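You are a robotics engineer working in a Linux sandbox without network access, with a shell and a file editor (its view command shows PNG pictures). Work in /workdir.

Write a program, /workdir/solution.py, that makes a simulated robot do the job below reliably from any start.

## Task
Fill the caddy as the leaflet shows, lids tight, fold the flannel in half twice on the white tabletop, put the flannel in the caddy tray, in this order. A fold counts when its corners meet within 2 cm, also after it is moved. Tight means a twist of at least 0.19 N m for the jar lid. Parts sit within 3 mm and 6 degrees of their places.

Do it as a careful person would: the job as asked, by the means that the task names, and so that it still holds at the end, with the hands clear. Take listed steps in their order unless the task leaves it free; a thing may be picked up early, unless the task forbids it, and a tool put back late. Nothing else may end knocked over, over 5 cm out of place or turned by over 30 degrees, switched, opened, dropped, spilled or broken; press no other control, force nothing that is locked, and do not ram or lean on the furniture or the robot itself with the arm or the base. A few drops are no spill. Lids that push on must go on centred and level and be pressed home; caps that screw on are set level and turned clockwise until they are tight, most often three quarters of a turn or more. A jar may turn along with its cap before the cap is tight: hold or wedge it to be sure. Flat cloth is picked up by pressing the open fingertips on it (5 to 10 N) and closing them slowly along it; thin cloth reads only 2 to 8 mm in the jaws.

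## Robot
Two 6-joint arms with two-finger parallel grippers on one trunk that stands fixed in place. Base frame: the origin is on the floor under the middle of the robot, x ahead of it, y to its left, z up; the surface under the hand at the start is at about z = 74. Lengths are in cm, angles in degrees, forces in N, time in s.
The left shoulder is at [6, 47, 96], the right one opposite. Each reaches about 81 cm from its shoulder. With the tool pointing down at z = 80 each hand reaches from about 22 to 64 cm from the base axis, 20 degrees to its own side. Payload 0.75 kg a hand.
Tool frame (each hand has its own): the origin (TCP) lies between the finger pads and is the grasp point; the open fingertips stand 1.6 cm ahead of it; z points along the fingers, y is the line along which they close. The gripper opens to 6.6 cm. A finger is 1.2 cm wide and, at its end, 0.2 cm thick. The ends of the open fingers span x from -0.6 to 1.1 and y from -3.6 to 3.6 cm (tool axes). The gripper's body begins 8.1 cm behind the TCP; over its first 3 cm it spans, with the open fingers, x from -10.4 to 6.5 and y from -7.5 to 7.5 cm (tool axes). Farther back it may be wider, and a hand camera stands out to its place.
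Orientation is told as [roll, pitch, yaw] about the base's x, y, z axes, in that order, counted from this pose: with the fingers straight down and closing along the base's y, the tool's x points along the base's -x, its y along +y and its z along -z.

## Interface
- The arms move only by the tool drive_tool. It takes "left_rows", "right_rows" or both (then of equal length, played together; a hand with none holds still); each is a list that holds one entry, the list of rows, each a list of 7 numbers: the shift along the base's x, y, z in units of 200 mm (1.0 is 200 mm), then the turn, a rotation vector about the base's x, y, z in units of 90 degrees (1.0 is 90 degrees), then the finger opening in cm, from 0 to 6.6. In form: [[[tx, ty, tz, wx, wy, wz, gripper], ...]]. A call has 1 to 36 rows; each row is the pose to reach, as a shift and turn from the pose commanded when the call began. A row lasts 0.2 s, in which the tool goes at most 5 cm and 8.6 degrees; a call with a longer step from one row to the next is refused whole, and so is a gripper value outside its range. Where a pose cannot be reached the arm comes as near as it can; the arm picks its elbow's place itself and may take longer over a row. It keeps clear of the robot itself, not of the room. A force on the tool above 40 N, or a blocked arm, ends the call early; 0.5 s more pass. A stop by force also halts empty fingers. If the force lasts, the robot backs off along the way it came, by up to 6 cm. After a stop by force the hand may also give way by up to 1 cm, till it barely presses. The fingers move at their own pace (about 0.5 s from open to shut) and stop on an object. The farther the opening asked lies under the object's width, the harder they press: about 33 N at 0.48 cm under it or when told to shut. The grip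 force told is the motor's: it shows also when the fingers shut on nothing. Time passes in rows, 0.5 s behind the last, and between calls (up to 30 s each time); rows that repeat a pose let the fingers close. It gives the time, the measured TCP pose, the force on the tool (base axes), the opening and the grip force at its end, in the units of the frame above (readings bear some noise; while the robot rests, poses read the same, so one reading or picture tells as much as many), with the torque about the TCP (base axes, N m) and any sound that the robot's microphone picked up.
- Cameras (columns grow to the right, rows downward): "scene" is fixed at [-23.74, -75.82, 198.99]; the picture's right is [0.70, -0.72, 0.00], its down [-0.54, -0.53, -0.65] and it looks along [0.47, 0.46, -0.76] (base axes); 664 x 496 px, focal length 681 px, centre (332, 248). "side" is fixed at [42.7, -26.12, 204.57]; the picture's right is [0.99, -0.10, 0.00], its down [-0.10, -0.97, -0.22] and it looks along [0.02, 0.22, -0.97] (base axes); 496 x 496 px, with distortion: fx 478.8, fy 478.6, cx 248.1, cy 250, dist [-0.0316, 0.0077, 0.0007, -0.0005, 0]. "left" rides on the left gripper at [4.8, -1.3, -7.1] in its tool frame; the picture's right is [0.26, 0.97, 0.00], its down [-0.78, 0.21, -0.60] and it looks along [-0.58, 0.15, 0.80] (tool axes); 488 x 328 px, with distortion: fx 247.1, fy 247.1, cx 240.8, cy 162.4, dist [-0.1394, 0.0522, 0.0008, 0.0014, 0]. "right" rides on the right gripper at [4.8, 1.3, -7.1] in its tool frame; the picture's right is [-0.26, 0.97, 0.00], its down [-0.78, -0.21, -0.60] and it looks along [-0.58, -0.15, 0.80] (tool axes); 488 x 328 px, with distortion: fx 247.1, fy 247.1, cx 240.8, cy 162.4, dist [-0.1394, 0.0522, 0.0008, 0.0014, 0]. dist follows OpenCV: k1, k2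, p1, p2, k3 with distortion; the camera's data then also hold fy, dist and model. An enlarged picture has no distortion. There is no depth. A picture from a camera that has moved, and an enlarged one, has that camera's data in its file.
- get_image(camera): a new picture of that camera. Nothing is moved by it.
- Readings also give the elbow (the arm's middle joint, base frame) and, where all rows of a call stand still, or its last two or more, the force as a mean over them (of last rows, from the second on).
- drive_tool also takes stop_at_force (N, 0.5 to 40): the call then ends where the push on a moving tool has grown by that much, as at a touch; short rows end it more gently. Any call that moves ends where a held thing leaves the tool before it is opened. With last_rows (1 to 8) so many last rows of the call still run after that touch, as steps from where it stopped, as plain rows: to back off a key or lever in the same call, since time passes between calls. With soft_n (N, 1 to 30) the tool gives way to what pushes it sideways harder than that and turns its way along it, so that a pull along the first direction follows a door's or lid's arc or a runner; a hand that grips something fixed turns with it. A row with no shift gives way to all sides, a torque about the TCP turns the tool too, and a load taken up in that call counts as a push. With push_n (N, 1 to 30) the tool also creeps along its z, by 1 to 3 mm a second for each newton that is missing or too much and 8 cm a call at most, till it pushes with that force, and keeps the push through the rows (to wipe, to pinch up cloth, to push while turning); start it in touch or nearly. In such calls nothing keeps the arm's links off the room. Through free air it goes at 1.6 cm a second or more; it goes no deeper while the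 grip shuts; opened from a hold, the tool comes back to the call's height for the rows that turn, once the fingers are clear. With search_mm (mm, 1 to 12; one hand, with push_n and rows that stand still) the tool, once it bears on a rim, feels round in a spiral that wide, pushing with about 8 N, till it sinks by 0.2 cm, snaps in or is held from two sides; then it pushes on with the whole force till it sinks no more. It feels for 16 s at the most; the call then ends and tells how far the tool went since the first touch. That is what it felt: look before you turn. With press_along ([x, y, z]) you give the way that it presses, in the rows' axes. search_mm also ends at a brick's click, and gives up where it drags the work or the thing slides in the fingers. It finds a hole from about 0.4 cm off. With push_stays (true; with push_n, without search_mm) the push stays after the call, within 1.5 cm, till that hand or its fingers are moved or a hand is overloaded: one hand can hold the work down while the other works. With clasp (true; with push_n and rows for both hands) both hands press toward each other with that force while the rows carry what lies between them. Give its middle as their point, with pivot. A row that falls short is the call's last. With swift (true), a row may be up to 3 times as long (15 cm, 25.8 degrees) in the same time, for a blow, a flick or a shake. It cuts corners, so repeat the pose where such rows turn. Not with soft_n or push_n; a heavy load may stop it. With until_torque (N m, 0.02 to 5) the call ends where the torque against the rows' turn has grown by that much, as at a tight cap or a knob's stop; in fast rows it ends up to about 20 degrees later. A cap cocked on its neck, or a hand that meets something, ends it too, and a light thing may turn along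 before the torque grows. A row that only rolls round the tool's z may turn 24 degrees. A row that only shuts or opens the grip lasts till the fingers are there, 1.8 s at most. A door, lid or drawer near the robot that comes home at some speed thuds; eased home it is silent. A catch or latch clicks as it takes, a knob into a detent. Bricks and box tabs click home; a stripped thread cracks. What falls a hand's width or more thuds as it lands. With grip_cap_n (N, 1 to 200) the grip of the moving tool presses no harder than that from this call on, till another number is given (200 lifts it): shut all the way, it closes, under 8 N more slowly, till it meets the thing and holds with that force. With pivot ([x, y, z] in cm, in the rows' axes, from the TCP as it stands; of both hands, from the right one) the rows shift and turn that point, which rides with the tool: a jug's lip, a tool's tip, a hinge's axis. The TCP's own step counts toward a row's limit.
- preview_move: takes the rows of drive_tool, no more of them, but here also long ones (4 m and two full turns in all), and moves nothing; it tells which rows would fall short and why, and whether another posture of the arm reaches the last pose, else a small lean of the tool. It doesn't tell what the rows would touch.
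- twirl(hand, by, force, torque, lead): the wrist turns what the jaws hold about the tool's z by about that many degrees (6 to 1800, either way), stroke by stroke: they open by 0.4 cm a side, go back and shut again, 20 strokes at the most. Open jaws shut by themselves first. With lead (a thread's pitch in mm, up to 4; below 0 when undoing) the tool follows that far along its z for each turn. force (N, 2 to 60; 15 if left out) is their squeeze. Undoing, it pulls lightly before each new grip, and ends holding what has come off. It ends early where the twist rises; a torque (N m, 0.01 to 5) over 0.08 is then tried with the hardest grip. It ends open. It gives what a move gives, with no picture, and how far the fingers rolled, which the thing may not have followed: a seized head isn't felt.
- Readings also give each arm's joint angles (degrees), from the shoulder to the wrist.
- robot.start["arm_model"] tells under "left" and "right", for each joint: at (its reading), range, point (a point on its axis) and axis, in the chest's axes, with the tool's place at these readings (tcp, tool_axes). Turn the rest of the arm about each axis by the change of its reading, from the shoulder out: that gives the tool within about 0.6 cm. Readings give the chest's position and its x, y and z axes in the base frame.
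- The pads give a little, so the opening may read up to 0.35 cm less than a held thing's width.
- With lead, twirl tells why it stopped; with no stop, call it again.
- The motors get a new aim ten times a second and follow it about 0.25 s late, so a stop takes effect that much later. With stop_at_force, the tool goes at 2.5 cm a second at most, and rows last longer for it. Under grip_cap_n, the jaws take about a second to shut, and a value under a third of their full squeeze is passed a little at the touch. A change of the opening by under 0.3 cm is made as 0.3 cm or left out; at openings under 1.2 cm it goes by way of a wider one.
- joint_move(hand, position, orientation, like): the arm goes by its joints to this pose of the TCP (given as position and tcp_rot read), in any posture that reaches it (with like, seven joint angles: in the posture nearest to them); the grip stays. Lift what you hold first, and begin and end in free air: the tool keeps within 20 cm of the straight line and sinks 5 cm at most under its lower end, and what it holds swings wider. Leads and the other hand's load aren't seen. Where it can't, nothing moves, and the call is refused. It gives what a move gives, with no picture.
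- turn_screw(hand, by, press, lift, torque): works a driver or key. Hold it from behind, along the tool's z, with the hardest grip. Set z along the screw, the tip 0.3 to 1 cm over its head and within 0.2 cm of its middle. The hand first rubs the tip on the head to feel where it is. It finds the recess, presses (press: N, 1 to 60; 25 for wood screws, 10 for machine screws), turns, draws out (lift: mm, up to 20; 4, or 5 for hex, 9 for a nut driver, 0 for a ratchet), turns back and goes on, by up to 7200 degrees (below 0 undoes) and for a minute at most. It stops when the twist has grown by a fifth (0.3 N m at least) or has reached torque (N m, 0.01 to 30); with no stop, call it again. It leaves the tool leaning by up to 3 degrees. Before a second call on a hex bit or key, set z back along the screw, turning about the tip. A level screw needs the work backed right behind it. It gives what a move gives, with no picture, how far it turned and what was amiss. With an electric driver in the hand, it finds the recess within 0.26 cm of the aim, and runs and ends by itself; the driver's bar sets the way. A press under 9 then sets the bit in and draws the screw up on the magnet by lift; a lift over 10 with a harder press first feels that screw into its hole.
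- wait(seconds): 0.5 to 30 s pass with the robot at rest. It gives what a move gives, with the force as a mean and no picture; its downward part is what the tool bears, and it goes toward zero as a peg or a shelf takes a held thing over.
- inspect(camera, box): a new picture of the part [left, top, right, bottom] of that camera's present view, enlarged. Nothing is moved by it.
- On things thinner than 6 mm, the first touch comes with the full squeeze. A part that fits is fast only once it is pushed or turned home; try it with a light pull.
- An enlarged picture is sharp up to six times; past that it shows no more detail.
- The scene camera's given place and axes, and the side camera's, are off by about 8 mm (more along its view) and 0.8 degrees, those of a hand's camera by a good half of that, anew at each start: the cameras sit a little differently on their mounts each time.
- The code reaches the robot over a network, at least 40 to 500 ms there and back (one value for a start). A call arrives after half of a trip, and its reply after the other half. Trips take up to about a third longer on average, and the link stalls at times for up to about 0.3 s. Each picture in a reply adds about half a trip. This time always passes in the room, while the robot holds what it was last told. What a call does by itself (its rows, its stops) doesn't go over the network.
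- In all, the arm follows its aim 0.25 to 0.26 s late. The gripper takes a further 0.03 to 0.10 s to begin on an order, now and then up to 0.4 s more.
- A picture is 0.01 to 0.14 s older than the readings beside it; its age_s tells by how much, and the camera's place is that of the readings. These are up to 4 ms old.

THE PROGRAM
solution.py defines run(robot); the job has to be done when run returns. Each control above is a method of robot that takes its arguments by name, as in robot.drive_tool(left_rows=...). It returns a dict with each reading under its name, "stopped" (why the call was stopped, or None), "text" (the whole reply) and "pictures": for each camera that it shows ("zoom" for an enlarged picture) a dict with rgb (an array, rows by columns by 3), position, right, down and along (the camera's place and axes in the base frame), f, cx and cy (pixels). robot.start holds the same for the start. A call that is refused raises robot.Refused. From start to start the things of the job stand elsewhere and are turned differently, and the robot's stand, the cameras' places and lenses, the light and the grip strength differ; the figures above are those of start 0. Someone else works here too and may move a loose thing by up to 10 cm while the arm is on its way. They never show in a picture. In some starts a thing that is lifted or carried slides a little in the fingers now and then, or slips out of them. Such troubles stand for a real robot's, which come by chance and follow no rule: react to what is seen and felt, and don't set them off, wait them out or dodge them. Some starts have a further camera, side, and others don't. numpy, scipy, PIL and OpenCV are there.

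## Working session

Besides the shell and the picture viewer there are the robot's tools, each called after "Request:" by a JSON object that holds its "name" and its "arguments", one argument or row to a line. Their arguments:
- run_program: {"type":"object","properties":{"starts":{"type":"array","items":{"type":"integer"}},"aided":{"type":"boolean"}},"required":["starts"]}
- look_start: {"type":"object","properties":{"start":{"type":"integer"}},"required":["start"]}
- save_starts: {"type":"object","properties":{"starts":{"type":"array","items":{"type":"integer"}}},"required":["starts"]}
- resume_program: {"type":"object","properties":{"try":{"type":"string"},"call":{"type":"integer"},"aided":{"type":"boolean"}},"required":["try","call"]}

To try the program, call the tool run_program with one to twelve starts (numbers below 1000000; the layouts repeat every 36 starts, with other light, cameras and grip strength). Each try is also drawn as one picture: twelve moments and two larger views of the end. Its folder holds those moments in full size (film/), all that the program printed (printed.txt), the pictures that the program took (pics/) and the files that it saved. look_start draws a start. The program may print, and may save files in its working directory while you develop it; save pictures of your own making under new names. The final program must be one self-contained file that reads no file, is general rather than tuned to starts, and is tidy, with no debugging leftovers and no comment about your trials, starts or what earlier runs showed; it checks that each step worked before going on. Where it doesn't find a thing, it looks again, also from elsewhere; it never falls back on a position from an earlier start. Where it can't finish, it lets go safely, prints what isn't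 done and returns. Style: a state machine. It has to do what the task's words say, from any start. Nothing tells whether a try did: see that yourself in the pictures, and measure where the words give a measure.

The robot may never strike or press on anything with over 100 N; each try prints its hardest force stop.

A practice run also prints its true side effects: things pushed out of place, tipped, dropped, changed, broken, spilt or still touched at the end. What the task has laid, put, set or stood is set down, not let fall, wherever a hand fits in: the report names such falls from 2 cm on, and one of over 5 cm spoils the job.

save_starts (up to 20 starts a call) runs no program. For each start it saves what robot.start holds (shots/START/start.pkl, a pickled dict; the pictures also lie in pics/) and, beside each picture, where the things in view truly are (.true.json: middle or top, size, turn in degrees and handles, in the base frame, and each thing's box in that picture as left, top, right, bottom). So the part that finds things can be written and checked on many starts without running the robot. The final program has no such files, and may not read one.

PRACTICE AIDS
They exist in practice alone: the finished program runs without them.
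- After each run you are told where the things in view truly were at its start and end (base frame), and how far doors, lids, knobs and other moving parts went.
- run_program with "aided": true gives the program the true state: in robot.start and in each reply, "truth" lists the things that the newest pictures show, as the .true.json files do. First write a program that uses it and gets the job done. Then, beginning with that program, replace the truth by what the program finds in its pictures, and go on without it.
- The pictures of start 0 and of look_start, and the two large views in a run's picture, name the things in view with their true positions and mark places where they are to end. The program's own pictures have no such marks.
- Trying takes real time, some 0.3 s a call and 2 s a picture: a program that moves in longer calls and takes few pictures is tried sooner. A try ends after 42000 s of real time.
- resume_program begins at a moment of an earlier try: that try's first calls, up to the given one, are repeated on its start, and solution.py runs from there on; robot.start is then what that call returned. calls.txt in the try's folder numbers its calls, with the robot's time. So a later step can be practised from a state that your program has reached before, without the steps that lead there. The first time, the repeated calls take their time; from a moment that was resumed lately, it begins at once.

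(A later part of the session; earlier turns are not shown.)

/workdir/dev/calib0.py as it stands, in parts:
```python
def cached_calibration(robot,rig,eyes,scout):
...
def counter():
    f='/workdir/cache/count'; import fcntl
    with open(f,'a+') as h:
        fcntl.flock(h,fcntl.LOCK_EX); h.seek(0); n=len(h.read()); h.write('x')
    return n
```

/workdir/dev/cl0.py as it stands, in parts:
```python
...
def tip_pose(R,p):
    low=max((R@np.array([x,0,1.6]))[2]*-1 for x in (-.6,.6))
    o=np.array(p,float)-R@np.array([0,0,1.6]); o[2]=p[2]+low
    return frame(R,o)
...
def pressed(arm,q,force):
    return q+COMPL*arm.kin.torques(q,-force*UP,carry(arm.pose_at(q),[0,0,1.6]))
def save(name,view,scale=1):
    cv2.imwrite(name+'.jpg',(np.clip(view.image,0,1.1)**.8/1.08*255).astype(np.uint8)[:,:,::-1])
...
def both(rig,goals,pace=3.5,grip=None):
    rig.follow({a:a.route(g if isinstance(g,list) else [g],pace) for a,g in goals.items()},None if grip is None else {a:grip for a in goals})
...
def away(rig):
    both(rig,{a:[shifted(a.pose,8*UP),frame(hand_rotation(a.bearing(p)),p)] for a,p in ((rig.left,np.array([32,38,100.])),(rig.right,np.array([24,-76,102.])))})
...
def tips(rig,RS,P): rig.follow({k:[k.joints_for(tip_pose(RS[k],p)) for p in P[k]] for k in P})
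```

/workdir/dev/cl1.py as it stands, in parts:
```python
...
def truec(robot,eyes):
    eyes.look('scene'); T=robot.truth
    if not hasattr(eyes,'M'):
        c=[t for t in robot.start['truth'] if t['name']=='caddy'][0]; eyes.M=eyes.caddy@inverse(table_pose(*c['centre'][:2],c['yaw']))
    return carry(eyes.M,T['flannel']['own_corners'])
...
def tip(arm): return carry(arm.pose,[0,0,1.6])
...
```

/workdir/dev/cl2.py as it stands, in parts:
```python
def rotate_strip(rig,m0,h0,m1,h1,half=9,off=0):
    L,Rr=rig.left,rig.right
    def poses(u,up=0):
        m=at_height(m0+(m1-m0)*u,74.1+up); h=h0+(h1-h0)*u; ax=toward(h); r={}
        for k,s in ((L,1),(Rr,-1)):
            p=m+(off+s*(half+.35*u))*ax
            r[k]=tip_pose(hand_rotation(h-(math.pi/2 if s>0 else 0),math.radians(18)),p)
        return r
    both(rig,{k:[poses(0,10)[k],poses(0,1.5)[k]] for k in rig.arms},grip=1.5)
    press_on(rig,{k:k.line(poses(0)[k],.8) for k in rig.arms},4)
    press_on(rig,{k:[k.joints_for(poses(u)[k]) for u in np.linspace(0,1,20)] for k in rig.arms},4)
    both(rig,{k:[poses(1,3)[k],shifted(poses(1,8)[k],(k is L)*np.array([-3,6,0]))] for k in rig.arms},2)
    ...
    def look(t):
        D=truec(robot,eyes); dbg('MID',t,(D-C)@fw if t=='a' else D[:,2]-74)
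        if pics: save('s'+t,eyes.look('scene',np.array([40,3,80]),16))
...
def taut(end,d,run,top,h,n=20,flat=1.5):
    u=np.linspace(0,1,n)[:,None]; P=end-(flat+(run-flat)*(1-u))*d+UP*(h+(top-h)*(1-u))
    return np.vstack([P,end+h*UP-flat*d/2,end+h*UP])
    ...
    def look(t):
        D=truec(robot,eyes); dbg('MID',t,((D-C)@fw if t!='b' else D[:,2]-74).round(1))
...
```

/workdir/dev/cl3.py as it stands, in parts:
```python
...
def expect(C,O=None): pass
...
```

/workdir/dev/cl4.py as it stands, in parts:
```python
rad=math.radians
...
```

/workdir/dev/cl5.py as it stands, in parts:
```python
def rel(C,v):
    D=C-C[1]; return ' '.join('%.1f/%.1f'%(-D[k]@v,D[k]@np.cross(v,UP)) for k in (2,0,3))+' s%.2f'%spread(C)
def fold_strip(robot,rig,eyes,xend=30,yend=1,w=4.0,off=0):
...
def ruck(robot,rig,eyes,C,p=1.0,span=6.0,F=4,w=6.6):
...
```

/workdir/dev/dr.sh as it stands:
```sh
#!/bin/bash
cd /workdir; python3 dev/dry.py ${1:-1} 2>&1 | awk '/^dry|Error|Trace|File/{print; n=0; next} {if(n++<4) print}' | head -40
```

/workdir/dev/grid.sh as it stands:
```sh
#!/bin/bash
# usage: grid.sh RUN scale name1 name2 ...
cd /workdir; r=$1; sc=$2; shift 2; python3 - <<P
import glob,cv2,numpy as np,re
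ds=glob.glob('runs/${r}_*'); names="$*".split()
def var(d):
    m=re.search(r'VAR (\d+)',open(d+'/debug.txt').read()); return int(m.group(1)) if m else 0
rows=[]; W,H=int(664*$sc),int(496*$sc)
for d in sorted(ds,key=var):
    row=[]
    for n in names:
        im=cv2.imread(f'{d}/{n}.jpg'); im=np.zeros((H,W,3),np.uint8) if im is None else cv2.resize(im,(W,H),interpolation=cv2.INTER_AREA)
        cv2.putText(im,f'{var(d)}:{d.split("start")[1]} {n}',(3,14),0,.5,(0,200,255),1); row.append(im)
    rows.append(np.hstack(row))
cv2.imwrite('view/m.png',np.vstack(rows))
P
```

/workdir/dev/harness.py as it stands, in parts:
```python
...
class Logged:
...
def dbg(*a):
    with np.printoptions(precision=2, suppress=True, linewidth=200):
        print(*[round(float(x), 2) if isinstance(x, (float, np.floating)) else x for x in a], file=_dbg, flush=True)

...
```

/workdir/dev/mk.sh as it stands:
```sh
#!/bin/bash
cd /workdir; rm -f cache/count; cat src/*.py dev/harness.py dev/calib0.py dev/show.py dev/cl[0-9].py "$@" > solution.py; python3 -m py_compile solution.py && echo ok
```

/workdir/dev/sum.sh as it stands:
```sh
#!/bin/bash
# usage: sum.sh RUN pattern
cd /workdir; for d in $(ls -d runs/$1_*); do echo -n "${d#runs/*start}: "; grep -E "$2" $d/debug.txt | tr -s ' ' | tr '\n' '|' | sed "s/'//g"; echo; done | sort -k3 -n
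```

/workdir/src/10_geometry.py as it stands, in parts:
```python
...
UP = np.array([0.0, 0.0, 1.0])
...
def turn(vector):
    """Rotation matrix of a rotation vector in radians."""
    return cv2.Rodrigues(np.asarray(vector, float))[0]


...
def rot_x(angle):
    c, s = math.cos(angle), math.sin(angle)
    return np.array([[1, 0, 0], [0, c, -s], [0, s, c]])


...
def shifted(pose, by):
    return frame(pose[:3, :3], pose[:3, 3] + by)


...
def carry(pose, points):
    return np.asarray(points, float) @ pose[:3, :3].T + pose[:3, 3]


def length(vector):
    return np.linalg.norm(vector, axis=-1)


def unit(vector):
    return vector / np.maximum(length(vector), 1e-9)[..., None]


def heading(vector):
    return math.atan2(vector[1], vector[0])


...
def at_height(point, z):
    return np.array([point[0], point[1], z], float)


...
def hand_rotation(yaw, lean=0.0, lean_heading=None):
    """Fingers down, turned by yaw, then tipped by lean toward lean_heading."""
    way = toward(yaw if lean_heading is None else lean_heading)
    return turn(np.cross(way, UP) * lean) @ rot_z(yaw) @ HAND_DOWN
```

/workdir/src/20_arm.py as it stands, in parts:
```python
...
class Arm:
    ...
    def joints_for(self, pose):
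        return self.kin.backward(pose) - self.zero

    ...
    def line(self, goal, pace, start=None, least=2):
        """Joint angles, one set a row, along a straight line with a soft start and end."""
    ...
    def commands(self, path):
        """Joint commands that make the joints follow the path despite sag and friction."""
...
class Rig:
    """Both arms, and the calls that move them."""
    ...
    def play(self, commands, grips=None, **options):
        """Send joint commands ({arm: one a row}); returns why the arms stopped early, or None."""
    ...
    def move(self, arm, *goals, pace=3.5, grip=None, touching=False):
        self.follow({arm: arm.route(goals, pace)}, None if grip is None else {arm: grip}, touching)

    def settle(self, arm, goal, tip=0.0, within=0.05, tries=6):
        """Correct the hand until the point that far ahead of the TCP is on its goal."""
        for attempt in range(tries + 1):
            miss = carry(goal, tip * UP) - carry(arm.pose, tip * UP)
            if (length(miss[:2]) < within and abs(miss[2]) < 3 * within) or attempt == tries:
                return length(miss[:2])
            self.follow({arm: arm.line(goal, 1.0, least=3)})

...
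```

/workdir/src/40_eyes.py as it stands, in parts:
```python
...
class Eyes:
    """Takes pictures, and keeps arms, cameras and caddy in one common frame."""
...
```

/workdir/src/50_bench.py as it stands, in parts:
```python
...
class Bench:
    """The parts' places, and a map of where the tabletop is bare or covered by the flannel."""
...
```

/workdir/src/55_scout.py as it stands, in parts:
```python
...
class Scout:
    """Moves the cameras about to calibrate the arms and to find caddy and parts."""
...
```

View /workdir/runs/055_start69/film.png

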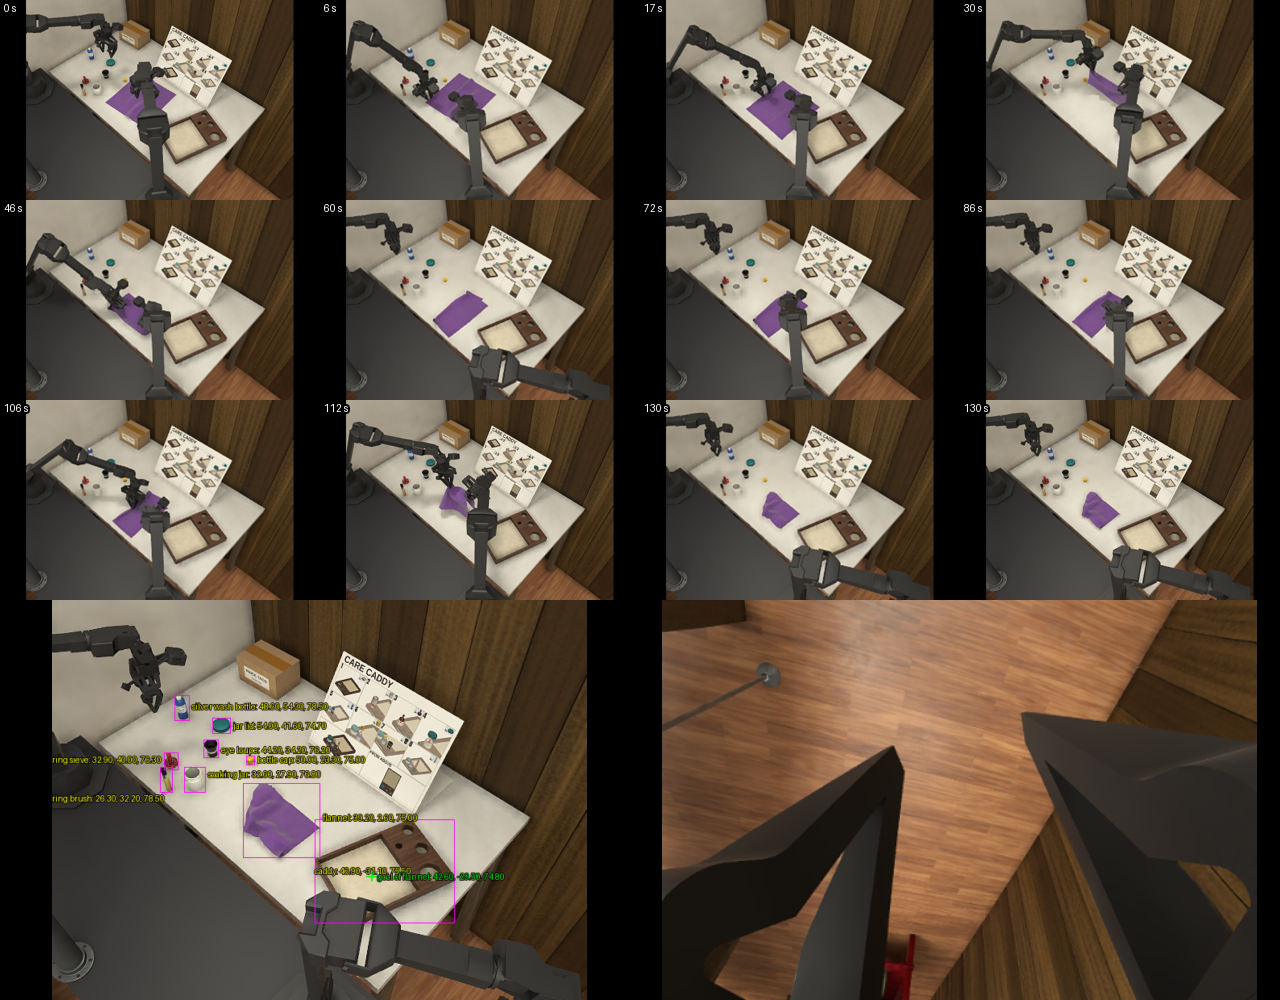

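```bash
cd /workdir && cat > dev/cl10.py <<'E'
def pinch5(rig,spec,w,F,z=74.25,step=.45):
    g={a:at_height(spec[a][1],z) for a in spec}; RS={a:spec[a][0] for a in spec}
    both(rig,{a:[tip_pose(RS[a],g[a]+7*UP),tip_pose(RS[a],g[a]+2.5*UP)] for a in spec},grip=w)
    both(rig,{a:tip_pose(RS[a],g[a]+1.0*UP) for a in spec},pace=1)
    cs={a:a.commands(a.line(tip_pose(RS[a],g[a]),.4,least=3)) for a in spec}; rig.play({a:[pressed(a,c,F) for c in cs[a]] for a in spec}); hold={a:pressed(a,cs[a][-1],F) for a in spec}
    off=[(tip(a)-g[a]).round(2).tolist() for a in spec]; stop=''
    for k in range(3):
        x=max(a.width for a in spec) if k else w; ws=np.linspace(x,0,int(x/step)+2)[1:]
        if not rig.play({a:[hold[a]]*(len(ws)+3) for a in spec},{a:ws for a in spec}): break
        stop+='S'
    return g,[stop+'%s%.2f'%(a.side[0],a.width) for a in spec]
def fold_rp(robot,rig,eyes,C,w=6.6,F=4,sl=11.8,sr=3.0,lean=22,xend=31,lam=0,bias=0):
    L,A=rig.left,rig.right; fw=unit(at_height(C[3]+C[0]-C[2]-C[1],0)); lf=np.cross(UP,fw); m=C.mean(0)+bias*fw
    RS={L:hand_rotation(heading(lf),rad(lean),heading(-lf)),A:hand_rotation(heading(-lf),rad(lean),heading(lf))}; e={L:m+sl*lf,A:m+sr*lf}
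    both(rig,{k:tip_pose(RS[k],e[k]+12*UP+(3*lf if k is L else -3*lf)) for k in e})
    a,log=pinch5(rig,{k:(RS[k],e[k]) for k in e},w,F); D=truec(robot,eyes); log.append(((D-C)@fw)[[2,1,0,3]].round(1)); save('t1',eyes.look('right'))
    both(rig,{k:tip_pose(RS[k],a[k]+(17.5-w/2)*UP) for k in e},1.5); D=truec(robot,eyes); log.append((D-tip(A))[[2,1,0,3],2].round(1)); save('t3',eyes.look('scene',(tip(A)+tip(L))/2-6*UP,13))
    RS={k:turn(np.cross(X,UP)*rad(lam))@hand_rotation(s*math.pi/2,rad(lean),-s*math.pi/2) for k,s in ((L,1),(A,-1))}; half=(sl-sr)/2+.05; hang=14.85-w/2
    P={k:taut(np.array([xend,1.5+s*half,74.25]),-X,hang+5.2,hang+1.2,.8) for k,s in ((L,1),(A,-1))}
    both(rig,{k:tip_pose(RS[k],P[k][0]+2*UP) for k in e},1.5); tips(rig,RS,P); log.append('laid '+rel(truec(robot,eyes),-X))
    ws=[1,2,3,4,5,6,6]; rig.play({k:k.commands([k.joints_for(tip_pose(RS[k],P[k][-1]+x*(.08*UP-.3*X))) for x in ws]) for k in e},{k:ws for k in e})
    both(rig,{k:shifted(k.pose,7*UP-1.5*X+s*Y) for k,s in ((L,1),(A,-1))},1.5); away(rig)
    c=np.array([xend+hang,-6,74]); expect([c]*4,[c,c-14.8*X,c+14.8*(Y-X),c+14.8*Y]); G=truec(robot,eyes); save('t4',eyes.look('scene',c+7*(Y-X),12)); dbg('FOLD2',*log,'END',rel(G,-X)); return -X,np.array([xend,1.5,74])
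def seeded_strip(robot,rig,eyes,p=.8,span=5.5):
    C=fold_strip(robot,rig,eyes); along=unit(at_height(C[3]+C[0]-C[2]-C[1],0))
    if p: C=ruck(robot,rig,eyes,C,p,span)
    rotate_strip(rig,C.mean(0)-7*np.cross(along,UP),heading(along),np.array([39.5,1.5,74]),0,9,0,0); away(rig)
    C=truec(robot,eyes); dbg('LEN',length(C[0]-C[1]),length(C[3]-C[2])); save('t0',eyes.look('scene',np.array([39.5,1.5,74]),16)); return C
E
sed -i 's/def rotate_strip(rig,m0,h0,m1,h1,half=9,off=0):/def rotate_strip(rig,m0,h0,m1,h1,half=9,off=0,grow=.35):/; s/(half+.35\*u)/(half+grow*u)/' dev/cl2.py
sed -i 's/dev\/cl\[0-9\].py/dev\/cl[0-9].py dev\/cl1[0-9].py/' dev/mk.sh
cat > dev/exp40.py <<'E'
VS=[dict(w=6.6,F=4),dict(w=5.2,F=4),dict(w=6.6,F=7)]
def main(robot):
    robot=Logged(robot); n=counter(); rig=Rig(robot); eyes=Eyes(rig); bench=Bench(eyes); cached_calibration(robot,rig,eyes,Scout(rig,eyes,bench)); k1=VS[n%len(VS)]; dbg('VAR',n,k1)
    C=seeded_strip(robot,rig,eyes); fold_rp(robot,rig,eyes,C,**k1)
E
dev/mk.sh dev/exp40.py && dev/dr.sh 2; cat dev/mock.py | head -60 | cut -c1-220; cat dev/calib0.py | cut -c1-220
```

```text
ok
dry 0 done
dry 1 done
"""kinematics-only stand-in for the robot: catches reach and row errors offline"""
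import sys,os,math,numpy as np,importlib.util
sys.path.insert(0,'/workdir/dev'); import common
from scipy.spatial.transform import Rotation as Ro
BOXES=np.array([[[-10.4,-3,-13],[0,3,-8.1]],[[-2.5,-7.5,-11.5],[2.5,7.5,-8.1]],[[0,-3.5,-11],[6.8,3.5,-6.3]],[[-2,-5,-8.1],[2,5,-3]],[[-3.5,-3.5,-20],[3.5,3.5,-11]]])
PTS=np.vstack([lo+(hi-lo)*np.stack(np.meshgrid(*[np.linspace(0,1,6)]*3),-1).reshape(-1,3) for lo,hi in BOXES])
def module(path='/workdir/solution.py'):
    os.makedirs('/tmp/mock',exist_ok=True); os.chdir('/tmp/mock')
    sp=importlib.util.spec_from_file_location('sol',path); S=importlib.util.module_from_spec(sp); sys.modules['sol']=S; sp.loader.exec_module(S); return S
class Mock:
    class Refused(Exception): pass
    def __init__(self,S,n=33):
        self.S=S; self.start=common.start(n); self.rig=S.Rig(self); self.P={a.side:a.pose for a in self.rig.arms}; self.g={'left':6.6,'right':6.6}; self.worst={}
    def reply(self,text=''):
        r={'stopped':None,'text':text,'pictures':{}}
        for s,P in self.P.items():
            r[s+'_position']=list(P[:3,3]); r[s+'_tcp_rot']=list(Ro.from_matrix(P[:3,:3]@self.S.HAND_DOWN.T).as_euler('xyz',degrees=True)); r[s+'_grip_width']=self.g[s]; r[s+'_contact_force']=[0,0,0]; r[s+'_moment']=[0,0
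        return r
    def drive_tool(self,**kw):
        S=self.S
        tr={a.side:[self.P[a.side]] for a in self.rig.arms}
        for a in self.rig.arms:
            rows=kw.get(a.side+'_rows')
            if not rows: continue
            base=self.P[a.side]
            for r in rows[0]:
                P=S.frame(S.turn(np.array(r[3:6])*math.pi/2)@base[:3,:3],base[:3,3]+20*np.array(r[:3])); q=a.kin.backward(P)
                tr[a.side].append(P)
                if np.any(q<a.kin.low) or np.any(q>a.kin.high) or q[2]<math.radians(34): print('REACH',a.side,P[:3,3].round(1),np.degrees(q).round())
            self.P[a.side]=P; self.g[a.side]=r[6]
        worst=9
        for k in range(max(map(len,tr.values()))):
            A,B=(t[min(k,len(t)-1)] for t in tr.values())
            for P,Q in ((A,B),(B,A)):
                p=S.carry(S.inverse(P)@Q,PTS); d=min(np.linalg.norm(np.maximum(np.maximum(lo-p,p-hi),0),axis=1).min() for lo,hi in BOXES)
                if d<worst: worst,where=d,(A[:3,3].round(1),B[:3,3].round(1))
        if worst<.8: print('HANDS',round(worst,1),where)
        return self.reply()
def cached_calibration(robot,rig,eyes,scout):
    key='/workdir/cache/c2_'+'_'.join(str(v) for v in robot.start['left_position']+robot.start['right_position'])
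    if _os.path.exists(key):
        eyes.errors,eyes.caddy=_pk.load(open(key,'rb'))
        for arm,errors in zip(rig.arms,eyes.errors.reshape(2,12)): arm.zero,arm.mount=np.radians(errors[:6]),arm.given_mount@nudge(errors[6:])
    else:
        for k in range(3):
            try: scout.calibrate(); break
            except Trouble as e: dbg('TROUBLE',e)
        _pk.dump((eyes.errors,eyes.caddy),open(key,'wb'))
def counter():
    f='/workdir/cache/count'; import fcntl
    with open(f,'a+') as h:
        fcntl.flock(h,fcntl.LOCK_EX); h.seek(0); n=len(h.read()); h.write('x')
    return n
```

Request:
{"name": "run_program", "arguments": {
  "starts": [33,105,141,177,213,249],
  "aided": true
}}

```text
start 33: the program ran to its end; ended at 129 s after 54 calls; force stops 0; side effects: none; picture: runs/056_start33/film.png
truly, at the start (base frame, cm): caddy middle [46.9, -31.0, 75.5], turned 70.0 degrees; soaking jar middle [32.6, 28.0, 76.8], turned -9.0 degrees; ring sieve middle [32.9, 40.0, 76.3], turned 20.0 degrees; silver wash bottle middle [48.6, 54.4, 78.5], turned 135.0 degrees; eye loupe middle [44.2, 34.2, 76.2], turned -122.0 degrees; ring brush middle [26.3, 32.2, 78.5], turned -59.0 degrees; jar lid middle [54.0, 41.6, 74.7], turned 42.0 degrees; bottle cap middle [50.0, 23.3, 75.0], turned -127.0 degrees; flannel middle [47.0, 6.3, 74.2], its own corners [[30.8, 19.1, 74.1], [33.7, -9.3, 74.3], [63.2, -6.6, 74.1], [60.5, 21.9, 74.1]], 97% lying open; white tabletop top [56.2, 7.5, 74.0], turned -90.0 degrees; caddy tray top [42.6, -29.5, 74.8], turned 70.0 degrees
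truly, at the end (base frame, cm): caddy middle [46.9, -31.0, 75.5], turned 70.0 degrees; soaking jar middle [32.6, 28.0, 76.8], turned -9.0 degrees; ring sieve middle [32.9, 40.0, 76.3], turned 20.0 degrees; silver wash bottle middle [48.6, 54.4, 78.5], turned 135.0 degrees; eye loupe middle [44.2, 34.2, 76.2], turned -122.0 degrees; ring brush middle [26.3, 32.2, 78.5], turned -59.0 degrees; jar lid middle [54.0, 41.6, 74.7], turned 42.0 degrees; bottle cap middle [50.0, 23.3, 75.0], turned -127.0 degrees; flannel middle [34.9, 1.2, 74.6], its own corners [[42.8, -4.9, 74.2], [42.0, -5.7, 74.1], [39.4, -7.6, 74.1], [41.6, -5.4, 74.5]], 26% lying open; white tabletop top [56.2, 7.5, 74.0], turned -90.0 degrees; caddy tray top [42.6, -29.5, 74.8], turned 70.0 degrees

start 105: the program ran to its end; ended at 127 s after 54 calls; force stops 0; side effects: none; picture: runs/056_start105/film.png
truly, at the start (base frame, cm): caddy middle [46.9, -31.1, 75.5], turned 70.0 degrees; soaking jar middle [32.6, 27.9, 76.8], turned -9.0 degrees; ring sieve middle [32.9, 40.0, 76.3], turned 20.0 degrees; silver wash bottle middle [48.6, 54.3, 78.5], turned 135.0 degrees; eye loupe middle [44.2, 34.2, 76.2], turned -122.0 degrees; ring brush middle [26.3, 32.2, 78.5], turned -59.0 degrees; jar lid middle [54.0, 41.6, 74.7], turned 42.0 degrees; bottle cap middle [50.0, 23.3, 75.0], turned -127.0 degrees; flannel middle [47.0, 6.3, 74.2], its own corners [[30.8, 19.1, 74.1], [33.6, -9.3, 74.3], [63.2, -6.6, 74.1], [60.5, 21.9, 74.1]], 97% lying open; white tabletop top [56.2, 7.5, 74.0], turned -90.0 degrees; caddy tray top [42.6, -29.5, 74.8], turned 70.0 degrees
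truly, at the end (base frame, cm): caddy middle [46.9, -31.1, 75.5], turned 70.0 degrees; soaking jar middle [32.6, 27.9, 76.8], turned -9.0 degrees; ring sieve middle [32.9, 40.0, 76.3], turned 20.0 degrees; silver wash bottle middle [48.6, 54.3, 78.5], turned 135.0 degrees; eye loupe middle [44.2, 34.2, 76.2], turned -122.0 degrees; ring brush middle [26.3, 32.2, 78.5], turned -59.0 degrees; jar lid middle [54.0, 41.6, 74.7], turned 42.0 degrees; bottle cap middle [50.0, 23.3, 75.0], turned -127.0 degrees; flannel middle [36.8, 2.5, 74.8], its own corners [[46.2, 2.3, 74.3], [42.7, 1.5, 74.1], [43.4, -4.9, 74.1], [44.5, -4.8, 74.2]], 28% lying open; white tabletop top [56.2, 7.5, 74.0], turned -90.0 degrees; caddy tray top [42.6, -29.5, 74.8], turned 70.0 degrees

start 141: the program ran to its end; ended at 134 s after 54 calls; force stops 0; side effects: none; picture: runs/056_start141/film.png
truly, at the start (base frame, cm): caddy middle [46.9, -31.1, 75.5], turned 70.0 degrees; soaking jar middle [32.6, 27.9, 76.8], turned -9.0 degrees; ring sieve middle [32.9, 40.0, 76.3], turned 20.0 degrees; silver wash bottle middle [48.6, 54.3, 78.5], turned 135.0 degrees; eye loupe middle [44.2, 34.2, 76.2], turned -122.0 degrees; ring brush middle [26.3, 32.2, 78.5], turned -59.0 degrees; jar lid middle [54.0, 41.6, 74.7], turned 42.0 degrees; bottle cap middle [50.0, 23.3, 75.0], turned -127.0 degrees; flannel middle [47.0, 6.3, 74.2], its own corners [[30.8, 19.1, 74.1], [33.6, -9.3, 74.3], [63.2, -6.6, 74.1], [60.5, 21.9, 74.1]], 97% lying open; white tabletop top [56.2, 7.5, 74.0], turned -90.0 degrees; caddy tray top [42.6, -29.5, 74.8], turned 70.0 degrees
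truly, at the end (base frame, cm): caddy middle [46.9, -31.1, 75.5], turned 70.0 degrees; soaking jar middle [32.6, 27.9, 76.8], turned -9.0 degrees; ring sieve middle [32.9, 40.0, 76.3], turned 20.0 degrees; silver wash bottle middle [48.6, 54.3, 78.5], turned 135.0 degrees; eye loupe middle [44.2, 34.2, 76.2], turned -122.0 degrees; ring brush middle [26.3, 32.2, 78.5], turned -59.0 degrees; jar lid middle [54.0, 41.6, 74.7], turned 42.0 degrees; bottle cap middle [50.0, 23.3, 75.0], turned -127.0 degrees; flannel middle [36.6, 1.0, 74.4], its own corners [[44.4, -5.4, 74.6], [44.2, -5.2, 74.4], [43.5, -5.9, 74.1], [44.6, -5.4, 74.7]], 26% lying open; white tabletop top [56.2, 7.5, 74.0], turned -90.0 degrees; caddy tray top [42.6, -29.5, 74.8], turned 70.0 degrees

start 177: the program ran to its end; ended at 135 s after 55 calls; force stops 0; side effects: none; picture: runs/056_start177/film.png
truly, at the start (base frame, cm): caddy middle [46.9, -31.1, 75.5], turned 70.0 degrees; soaking jar middle [32.6, 27.9, 76.8], turned -9.0 degrees; ring sieve middle [32.9, 40.0, 76.3], turned 20.0 degrees; silver wash bottle middle [48.6, 54.3, 78.5], turned 135.0 degrees; eye loupe middle [44.2, 34.2, 76.2], turned -122.0 degrees; ring brush middle [26.3, 32.2, 78.5], turned -59.0 degrees; jar lid middle [54.0, 41.6, 74.7], turned 42.0 degrees; bottle cap middle [50.0, 23.3, 75.0], turned -127.0 degrees; flannel middle [47.0, 6.3, 74.2], its own corners [[30.8, 19.1, 74.1], [33.6, -9.3, 74.3], [63.2, -6.6, 74.1], [60.5, 21.9, 74.1]], 97% lying open; white tabletop top [56.2, 7.5, 74.0], turned -90.0 degrees; caddy tray top [42.6, -29.5, 74.8], turned 70.0 degrees
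truly, at the end (base frame, cm): caddy middle [46.9, -31.1, 75.5], turned 70.0 degrees; soaking jar middle [32.6, 27.9, 76.8], turned -9.0 degrees; ring sieve middle [32.9, 40.0, 76.3], turned 20.0 degrees; silver wash bottle middle [48.6, 54.3, 78.5], turned 135.0 degrees; eye loupe middle [44.2, 34.2, 76.2], turned -122.0 degrees; ring brush middle [26.3, 32.2, 78.5], turned -59.0 degrees; jar lid middle [54.0, 41.6, 74.7], turned 42.0 degrees; bottle cap middle [50.0, 23.3, 75.0], turned -127.0 degrees; flannel middle [36.0, 1.3, 74.5], its own corners [[44.7, -4.4, 74.3], [44.5, -3.7, 74.2], [43.0, -4.4, 74.1], [43.7, -6.0, 74.4]], 27% lying open; white tabletop top [56.2, 7.5, 74.0], turned -90.0 degrees; caddy tray top [42.6, -29.5, 74.8], turned 70.0 degrees

start 213: the program ran to its end; ended at 137 s after 54 calls; force stops 0; side effects: none; picture: runs/056_start213/film.png
truly, at the start (base frame, cm): caddy middle [46.9, -31.0, 75.5], turned 70.0 degrees; soaking jar middle [32.6, 28.0, 76.8], turned -9.0 degrees; ring sieve middle [32.9, 40.0, 76.3], turned 20.0 degrees; silver wash bottle middle [48.6, 54.4, 78.5], turned 135.0 degrees; eye loupe middle [44.2, 34.2, 76.2], turned -122.0 degrees; ring brush middle [26.3, 32.2, 78.5], turned -59.0 degrees; jar lid middle [54.0, 41.6, 74.7], turned 42.0 degrees; bottle cap middle [50.0, 23.3, 75.0], turned -127.0 degrees; flannel middle [47.0, 6.3, 74.2], its own corners [[30.8, 19.1, 74.1], [33.7, -9.3, 74.3], [63.2, -6.6, 74.1], [60.5, 21.9, 74.1]], 97% lying open; white tabletop top [56.2, 7.5, 74.0], turned -90.0 degrees; caddy tray top [42.6, -29.5, 74.8], turned 70.0 degrees
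truly, at the end (base frame, cm): caddy middle [46.9, -31.0, 75.5], turned 70.0 degrees; soaking jar middle [32.6, 28.0, 76.8], turned -9.0 degrees; ring sieve middle [32.9, 40.0, 76.3], turned 20.0 degrees; silver wash bottle middle [48.6, 54.4, 78.5], turned 135.0 degrees; eye loupe middle [44.2, 34.2, 76.2], turned -122.0 degrees; ring brush middle [26.3, 32.2, 78.5], turned -59.0 degrees; jar lid middle [54.0, 41.6, 74.7], turned 42.0 degrees; bottle cap middle [50.0, 23.3, 75.0], turned -127.0 degrees; flannel middle [36.4, 2.0, 74.6], its own corners [[46.5, 0.3, 74.1], [44.3, -3.5, 74.5], [41.3, -6.6, 74.1], [45.7, -2.9, 74.1]], 29% lying open; white tabletop top [56.2, 7.5, 74.0], turned -90.0 degrees; caddy tray top [42.6, -29.5, 74.8], turned 70.0 degrees

start 249: the program ran to its end; ended at 201 s after 91 calls; force stops 0; side effects: none; picture: runs/056_start249/film.png
truly, at the start (base frame, cm): caddy middle [46.9, -31.0, 75.5], turned 70.0 degrees; soaking jar middle [32.6, 28.0, 76.8], turned -9.0 degrees; ring sieve middle [32.9, 40.0, 76.3], turned 20.0 degrees; silver wash bottle middle [48.6, 54.4, 78.5], turned 135.0 degrees; eye loupe middle [44.2, 34.2, 76.2], turned -122.0 degrees; ring brush middle [26.3, 32.2, 78.5], turned -59.0 degrees; jar lid middle [54.0, 41.6, 74.7], turned 42.0 degrees; bottle cap middle [50.0, 23.3, 75.0], turned -127.0 degrees; flannel middle [47.0, 6.3, 74.2], its own corners [[30.8, 19.1, 74.1], [33.7, -9.3, 74.3], [63.2, -6.6, 74.1], [60.5, 21.9, 74.1]], 97% lying open; white tabletop top [56.2, 7.5, 74.0], turned -90.0 degrees; caddy tray top [42.6, -29.5, 74.8], turned 70.0 degrees
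truly, at the end (base frame, cm): caddy middle [46.9, -31.0, 75.5], turned 70.0 degrees; soaking jar middle [32.6, 28.0, 76.8], turned -9.0 degrees; ring sieve middle [32.9, 40.0, 76.3], turned 20.0 degrees; silver wash bottle middle [48.6, 54.4, 78.5], turned 135.0 degrees; eye loupe middle [44.2, 34.2, 76.2], turned -122.0 degrees; ring brush middle [26.3, 32.2, 78.5], turned -59.0 degrees; jar lid middle [54.0, 41.6, 74.7], turned 42.0 degrees; bottle cap middle [50.0, 23.3, 75.0], turned -127.0 degrees; flannel middle [38.9, 1.3, 74.2], its own corners [[54.0, -4.6, 74.1], [24.4, -6.1, 74.1], [24.4, -6.5, 74.3], [53.9, -5.4, 74.2]], 51% lying open; white tabletop top [56.2, 7.5, 74.0], turned -90.0 degrees; caddy tray top [42.6, -29.5, 74.8], turned 70.0 degrees
```

```bash
cd /workdir && dev/sum.sh 056 'VAR|GAP1|RUCK|LEN|FOLD2|STOP|CRASH'; dev/grid.sh 056 0.4 t0 t1 t3 t4
```

```text
249: VAR 0 {w: 6.6, F: 4}|GAP1 [[0.8, -0.1, 0.1], [0.4, -0.0, 0.2]]|RUCK [0. 0.3 0.3 0.1] [0. 0.3 0.3 0.1]|LEN 29.64 29.52|FOLD2 l0.00 r0.00 [0. 0. 0. 0.] [-14.3 -14.5 -14.5 -14.4] laid -0.0/-0.4 29.6/1.3 29.5/0.5 s29.66 END -0.0/-0.4 29.6/1.3 29.5/0.5 s29.66|
105: VAR 1 {w: 5.2, F: 4}|GAP1 [[0.7, -0.0, 0.2], [0.5, -0.0, 0.2]]|RUCK [-0.9 -0.3 -0.3 -0.9] [-0.8 -0.3 -0.3 -0.7]|LEN 29.72 29.71|FOLD2 l0.31 r0.20 [ 1.2 0.4 -0.5 -1.6] [-13.2 -15.2 -15.2 -13.2] laid 0.8/-6.4 3.4/0.8 1.7/-6.2 s7.66 END 0.7/-6.4 3.5/0.8 1.8/-6.3 s7.73|
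177: VAR 2 {w: 6.6, F: 7}|GAP1 [[0.6, 0.1, 0.2], [0.4, -0.0, 0.1]]|RUCK [-0.7 -0.2 -0.1 -0.8] [-0.6 -0.2 -0.1 -0.7]|LEN 29.52 29.61|FOLD2 l0.48 r0.84 [ 1.3 1.2 -1.8 -2.2] [-13.1 -13.5 -13.4 -11.8] laid -1.5/-0.7 0.2/-0.7 -0.9/-2.2 s2.39 END -1.5/-0.7 0.2/-0.7 -0.8/-2.3 s2.44|
213: VAR 3 {w: 6.6, F: 4}|GAP1 [[0.3, 0.2, 0.1], [0.6, 0.2, 0.1]]|RUCK [-0.6 -0.3 -0.4 -0.6] [-0.6 -0.4 -0.5 -0.6]|LEN 29.82 29.84|FOLD2 l0.36 r0.24 [ 2.4 1. -0.5 -0.9] [-11.3 -14. -14.4 -13.9] laid -3.0/-3.1 2.0/3.9 1.4/0.7 s8.60 END -3.0/-3.1 2.2/3.8 1.4/0.6 s8.64|
141: VAR 4 {w: 5.2, F: 4}|GAP1 [[0.6, 0.1, 0.2], [0.4, 0.1, 0.1]]|RUCK [-0.7 -0.3 -0.3 -0.7] [-0.7 -0.3 -0.4 -0.7]|LEN 29.62 29.71|FOLD2 l0.33 r0.35 [ 1.2 1.4 -1.1 -1.2] [-13.6 -13.9 -13.8 -13.7] laid -0.8/-0.7 0.2/-0.2 0.4/-0.2 s1.43 END -0.7/-0.7 0.2/-0.2 0.4/-0.2 s1.35|
33: VAR 5 {w: 6.6, F: 7}|GAP1 [[0.4, 0.2, 0.1], [0.7, 0.1, 0.1]]|RUCK [-1. 0.6 0.7 -1.1] [-0.9 0.6 0.7 -1. ]|LEN 27.61 27.62|FOLD2 l0.38 r0.62 [ 4. 2.2 -1.8 -3.8] [ -9.4 -11.8 -12.5 -10.1] laid -2.6/-1.9 0.8/0.8 -0.7/0.4 s4.34 END -2.6/-1.9 0.8/0.8 -0.4/0.3 s4.34|
```

View /workdir/view/m.png

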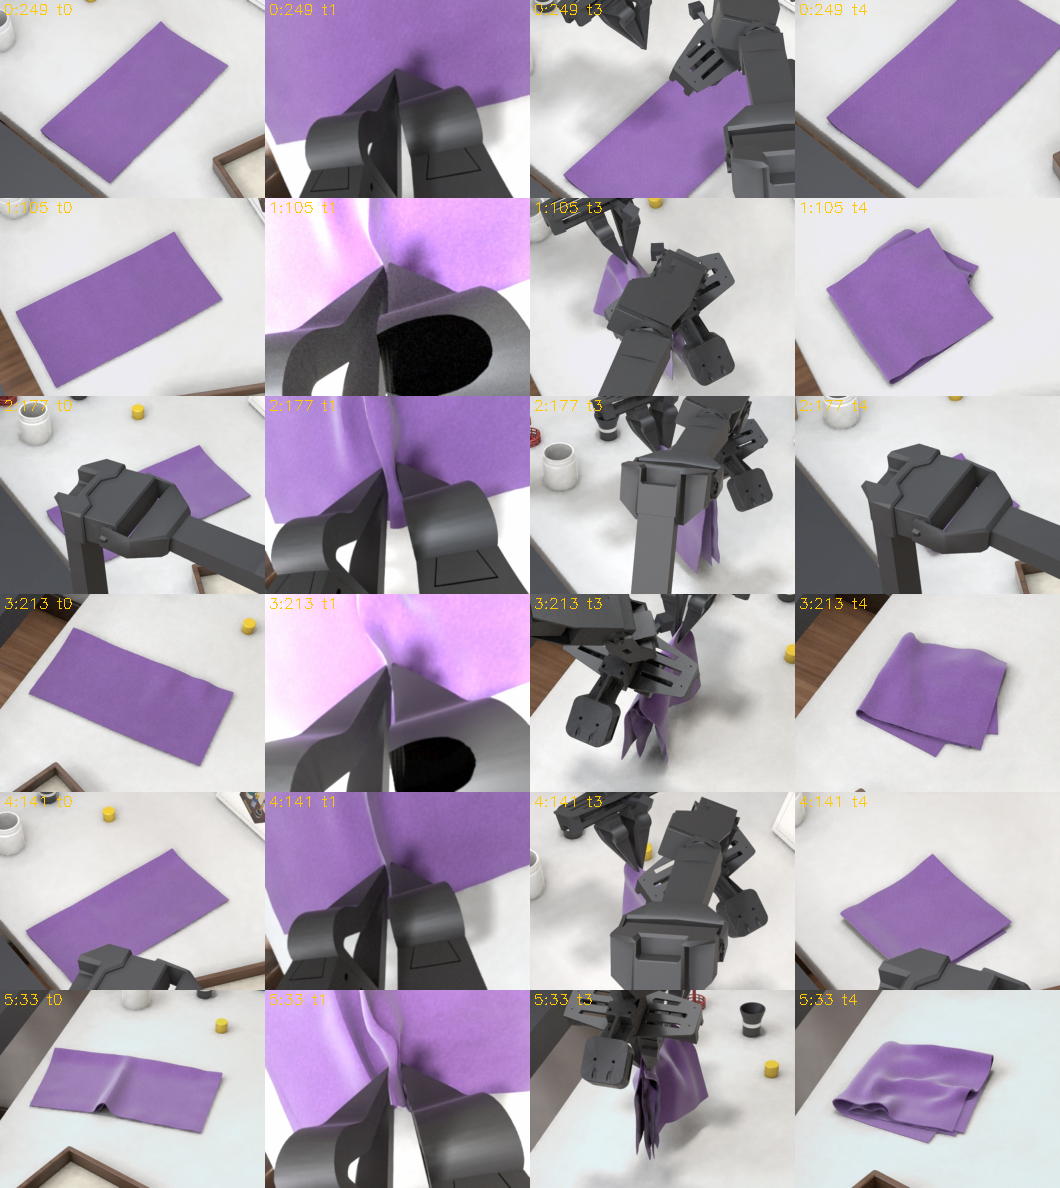

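```bash
cd /workdir
cat >> dev/cl10.py <<'E'
def feel(rig,arm,R,g,w=6.6,F=3):
    """levels the hand on the surface at g; returns rotation and surface height"""
    h=[]; rig.move(arm,tip_pose(R,g+4*UP),grip=w)
    for k,s in enumerate((-1,1)):
        P=shifted(tip_pose(R@rot_x(s*rad(3)),g),.17*UP)
        rig.move(arm,shifted(P,1.0*UP),pace=1.2); rig.play({arm:arm.commands(arm.line(shifted(P,-.8*UP),.3,least=4))})
        Q=arm.pose; h.append(carry(Q,[[x,s2*(arm.width/2+.1),1.6] for x in (-.6,.6) for s2 in (-1,1)])[:,2].min()); rig.move(arm,shifted(arm.pose,1.2*UP),pace=1.2)
    lo=[np.sign((R@rot_x(s*rad(3)))[2,1]) for s in (-1,1)]
    fix=(h[0]-h[1])/(w+.2)/abs(R[2,2]); return R@rot_x(fix),float(np.mean(h)),math.degrees(fix)
def trial(robot,rig,eyes,arm,R,g,w,F,rows,fw,undo=True,push=False):
    C=truec(robot,eyes); P=tip_pose(R,g)
    rig.move(arm,shifted(P,2.5*UP),grip=w); rig.move(arm,shifted(P,.5*UP),pace=1.2); rig.settle(arm,shifted(P,.4*UP),1.6,.07,2); f0=arm.force[2]
    cs=arm.commands(arm.line(P,.3,least=3)); hold=pressed(arm,cs[-1],F); rig.play({arm:cs+[pressed(arm,cs[-1],F/2),hold,hold]})
    log=['f%.1f dz%.2f'%(arm.force[2]-f0,(arm.place-P[:3,3])[2])]; ws=np.arange(w-.33,0,-.33).tolist()+[0]; h=len(ws)//2
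    for part in (ws[:h],ws[h:]):
        seq=np.repeat(part,rows)
        if rig.play({arm:[hold]*(len(seq)+2)},{arm:seq}): log.append('S'); rig.play({arm:[hold]*6},{arm:part[-1]})
        d=(truec(robot,eyes)-C)@fw; log.append('w%.2f top%.1f bot%.1f sh%.1f'%(arm.width,d[2]-d[3],d[1]-d[0],d.mean()))
    if undo:
        seq=np.linspace(0,w,14)[1:]; rig.play({arm:[hold]*15},{arm:seq}); d=(truec(robot,eyes)-C)@fw; log.append('undo %.1f %.1f'%(d[2]-d[3],d[1]-d[0]))
        rig.move(arm,shifted(P,2.5*UP),pace=1.5)
    return log
E
cat > dev/exp41.py <<'E'
TS=[(w,F,r) for r in (1,3) for w in (6.6,4.4) for F in (2,5,10)]
def main(robot):
    robot=Logged(robot); n=counter(); rig=Rig(robot); eyes=Eyes(rig); bench=Bench(eyes); cached_calibration(robot,rig,eyes,Scout(rig,eyes,bench)); dbg('VAR',n)
    C=seeded_strip(robot,rig,eyes,p=0); A=rig.right; fw=unit(at_height(C[3]+C[0]-C[2]-C[1],0)); lf=np.cross(UP,fw); m=C.mean(0)
    R=hand_rotation(heading(-lf),rad(22),heading(lf)); rig.move(A,tip_pose(R,m+3*lf+10*UP))
    for k,x in enumerate((-10.2,-3.4,3.4,10.2)):
        g=at_height(m+3*lf+x*fw,74.23); R1,z,fix=feel(rig,A,R,g); w,F,r=TS[(4*n+k+(n//3))%12]
        dbg('T',(w,F,r),'z%.2f fix%.2f'%(z-74,fix),*trial(robot,rig,eyes,A,R1,at_height(g,z),w,F,r,fw))
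    away(rig); save('t4',eyes.look('scene',np.array([39.5,1.5,74]),16))
E
dev/mk.sh dev/exp41.py && dev/dr.sh 1
```

```text
ok
dry 0 done
```

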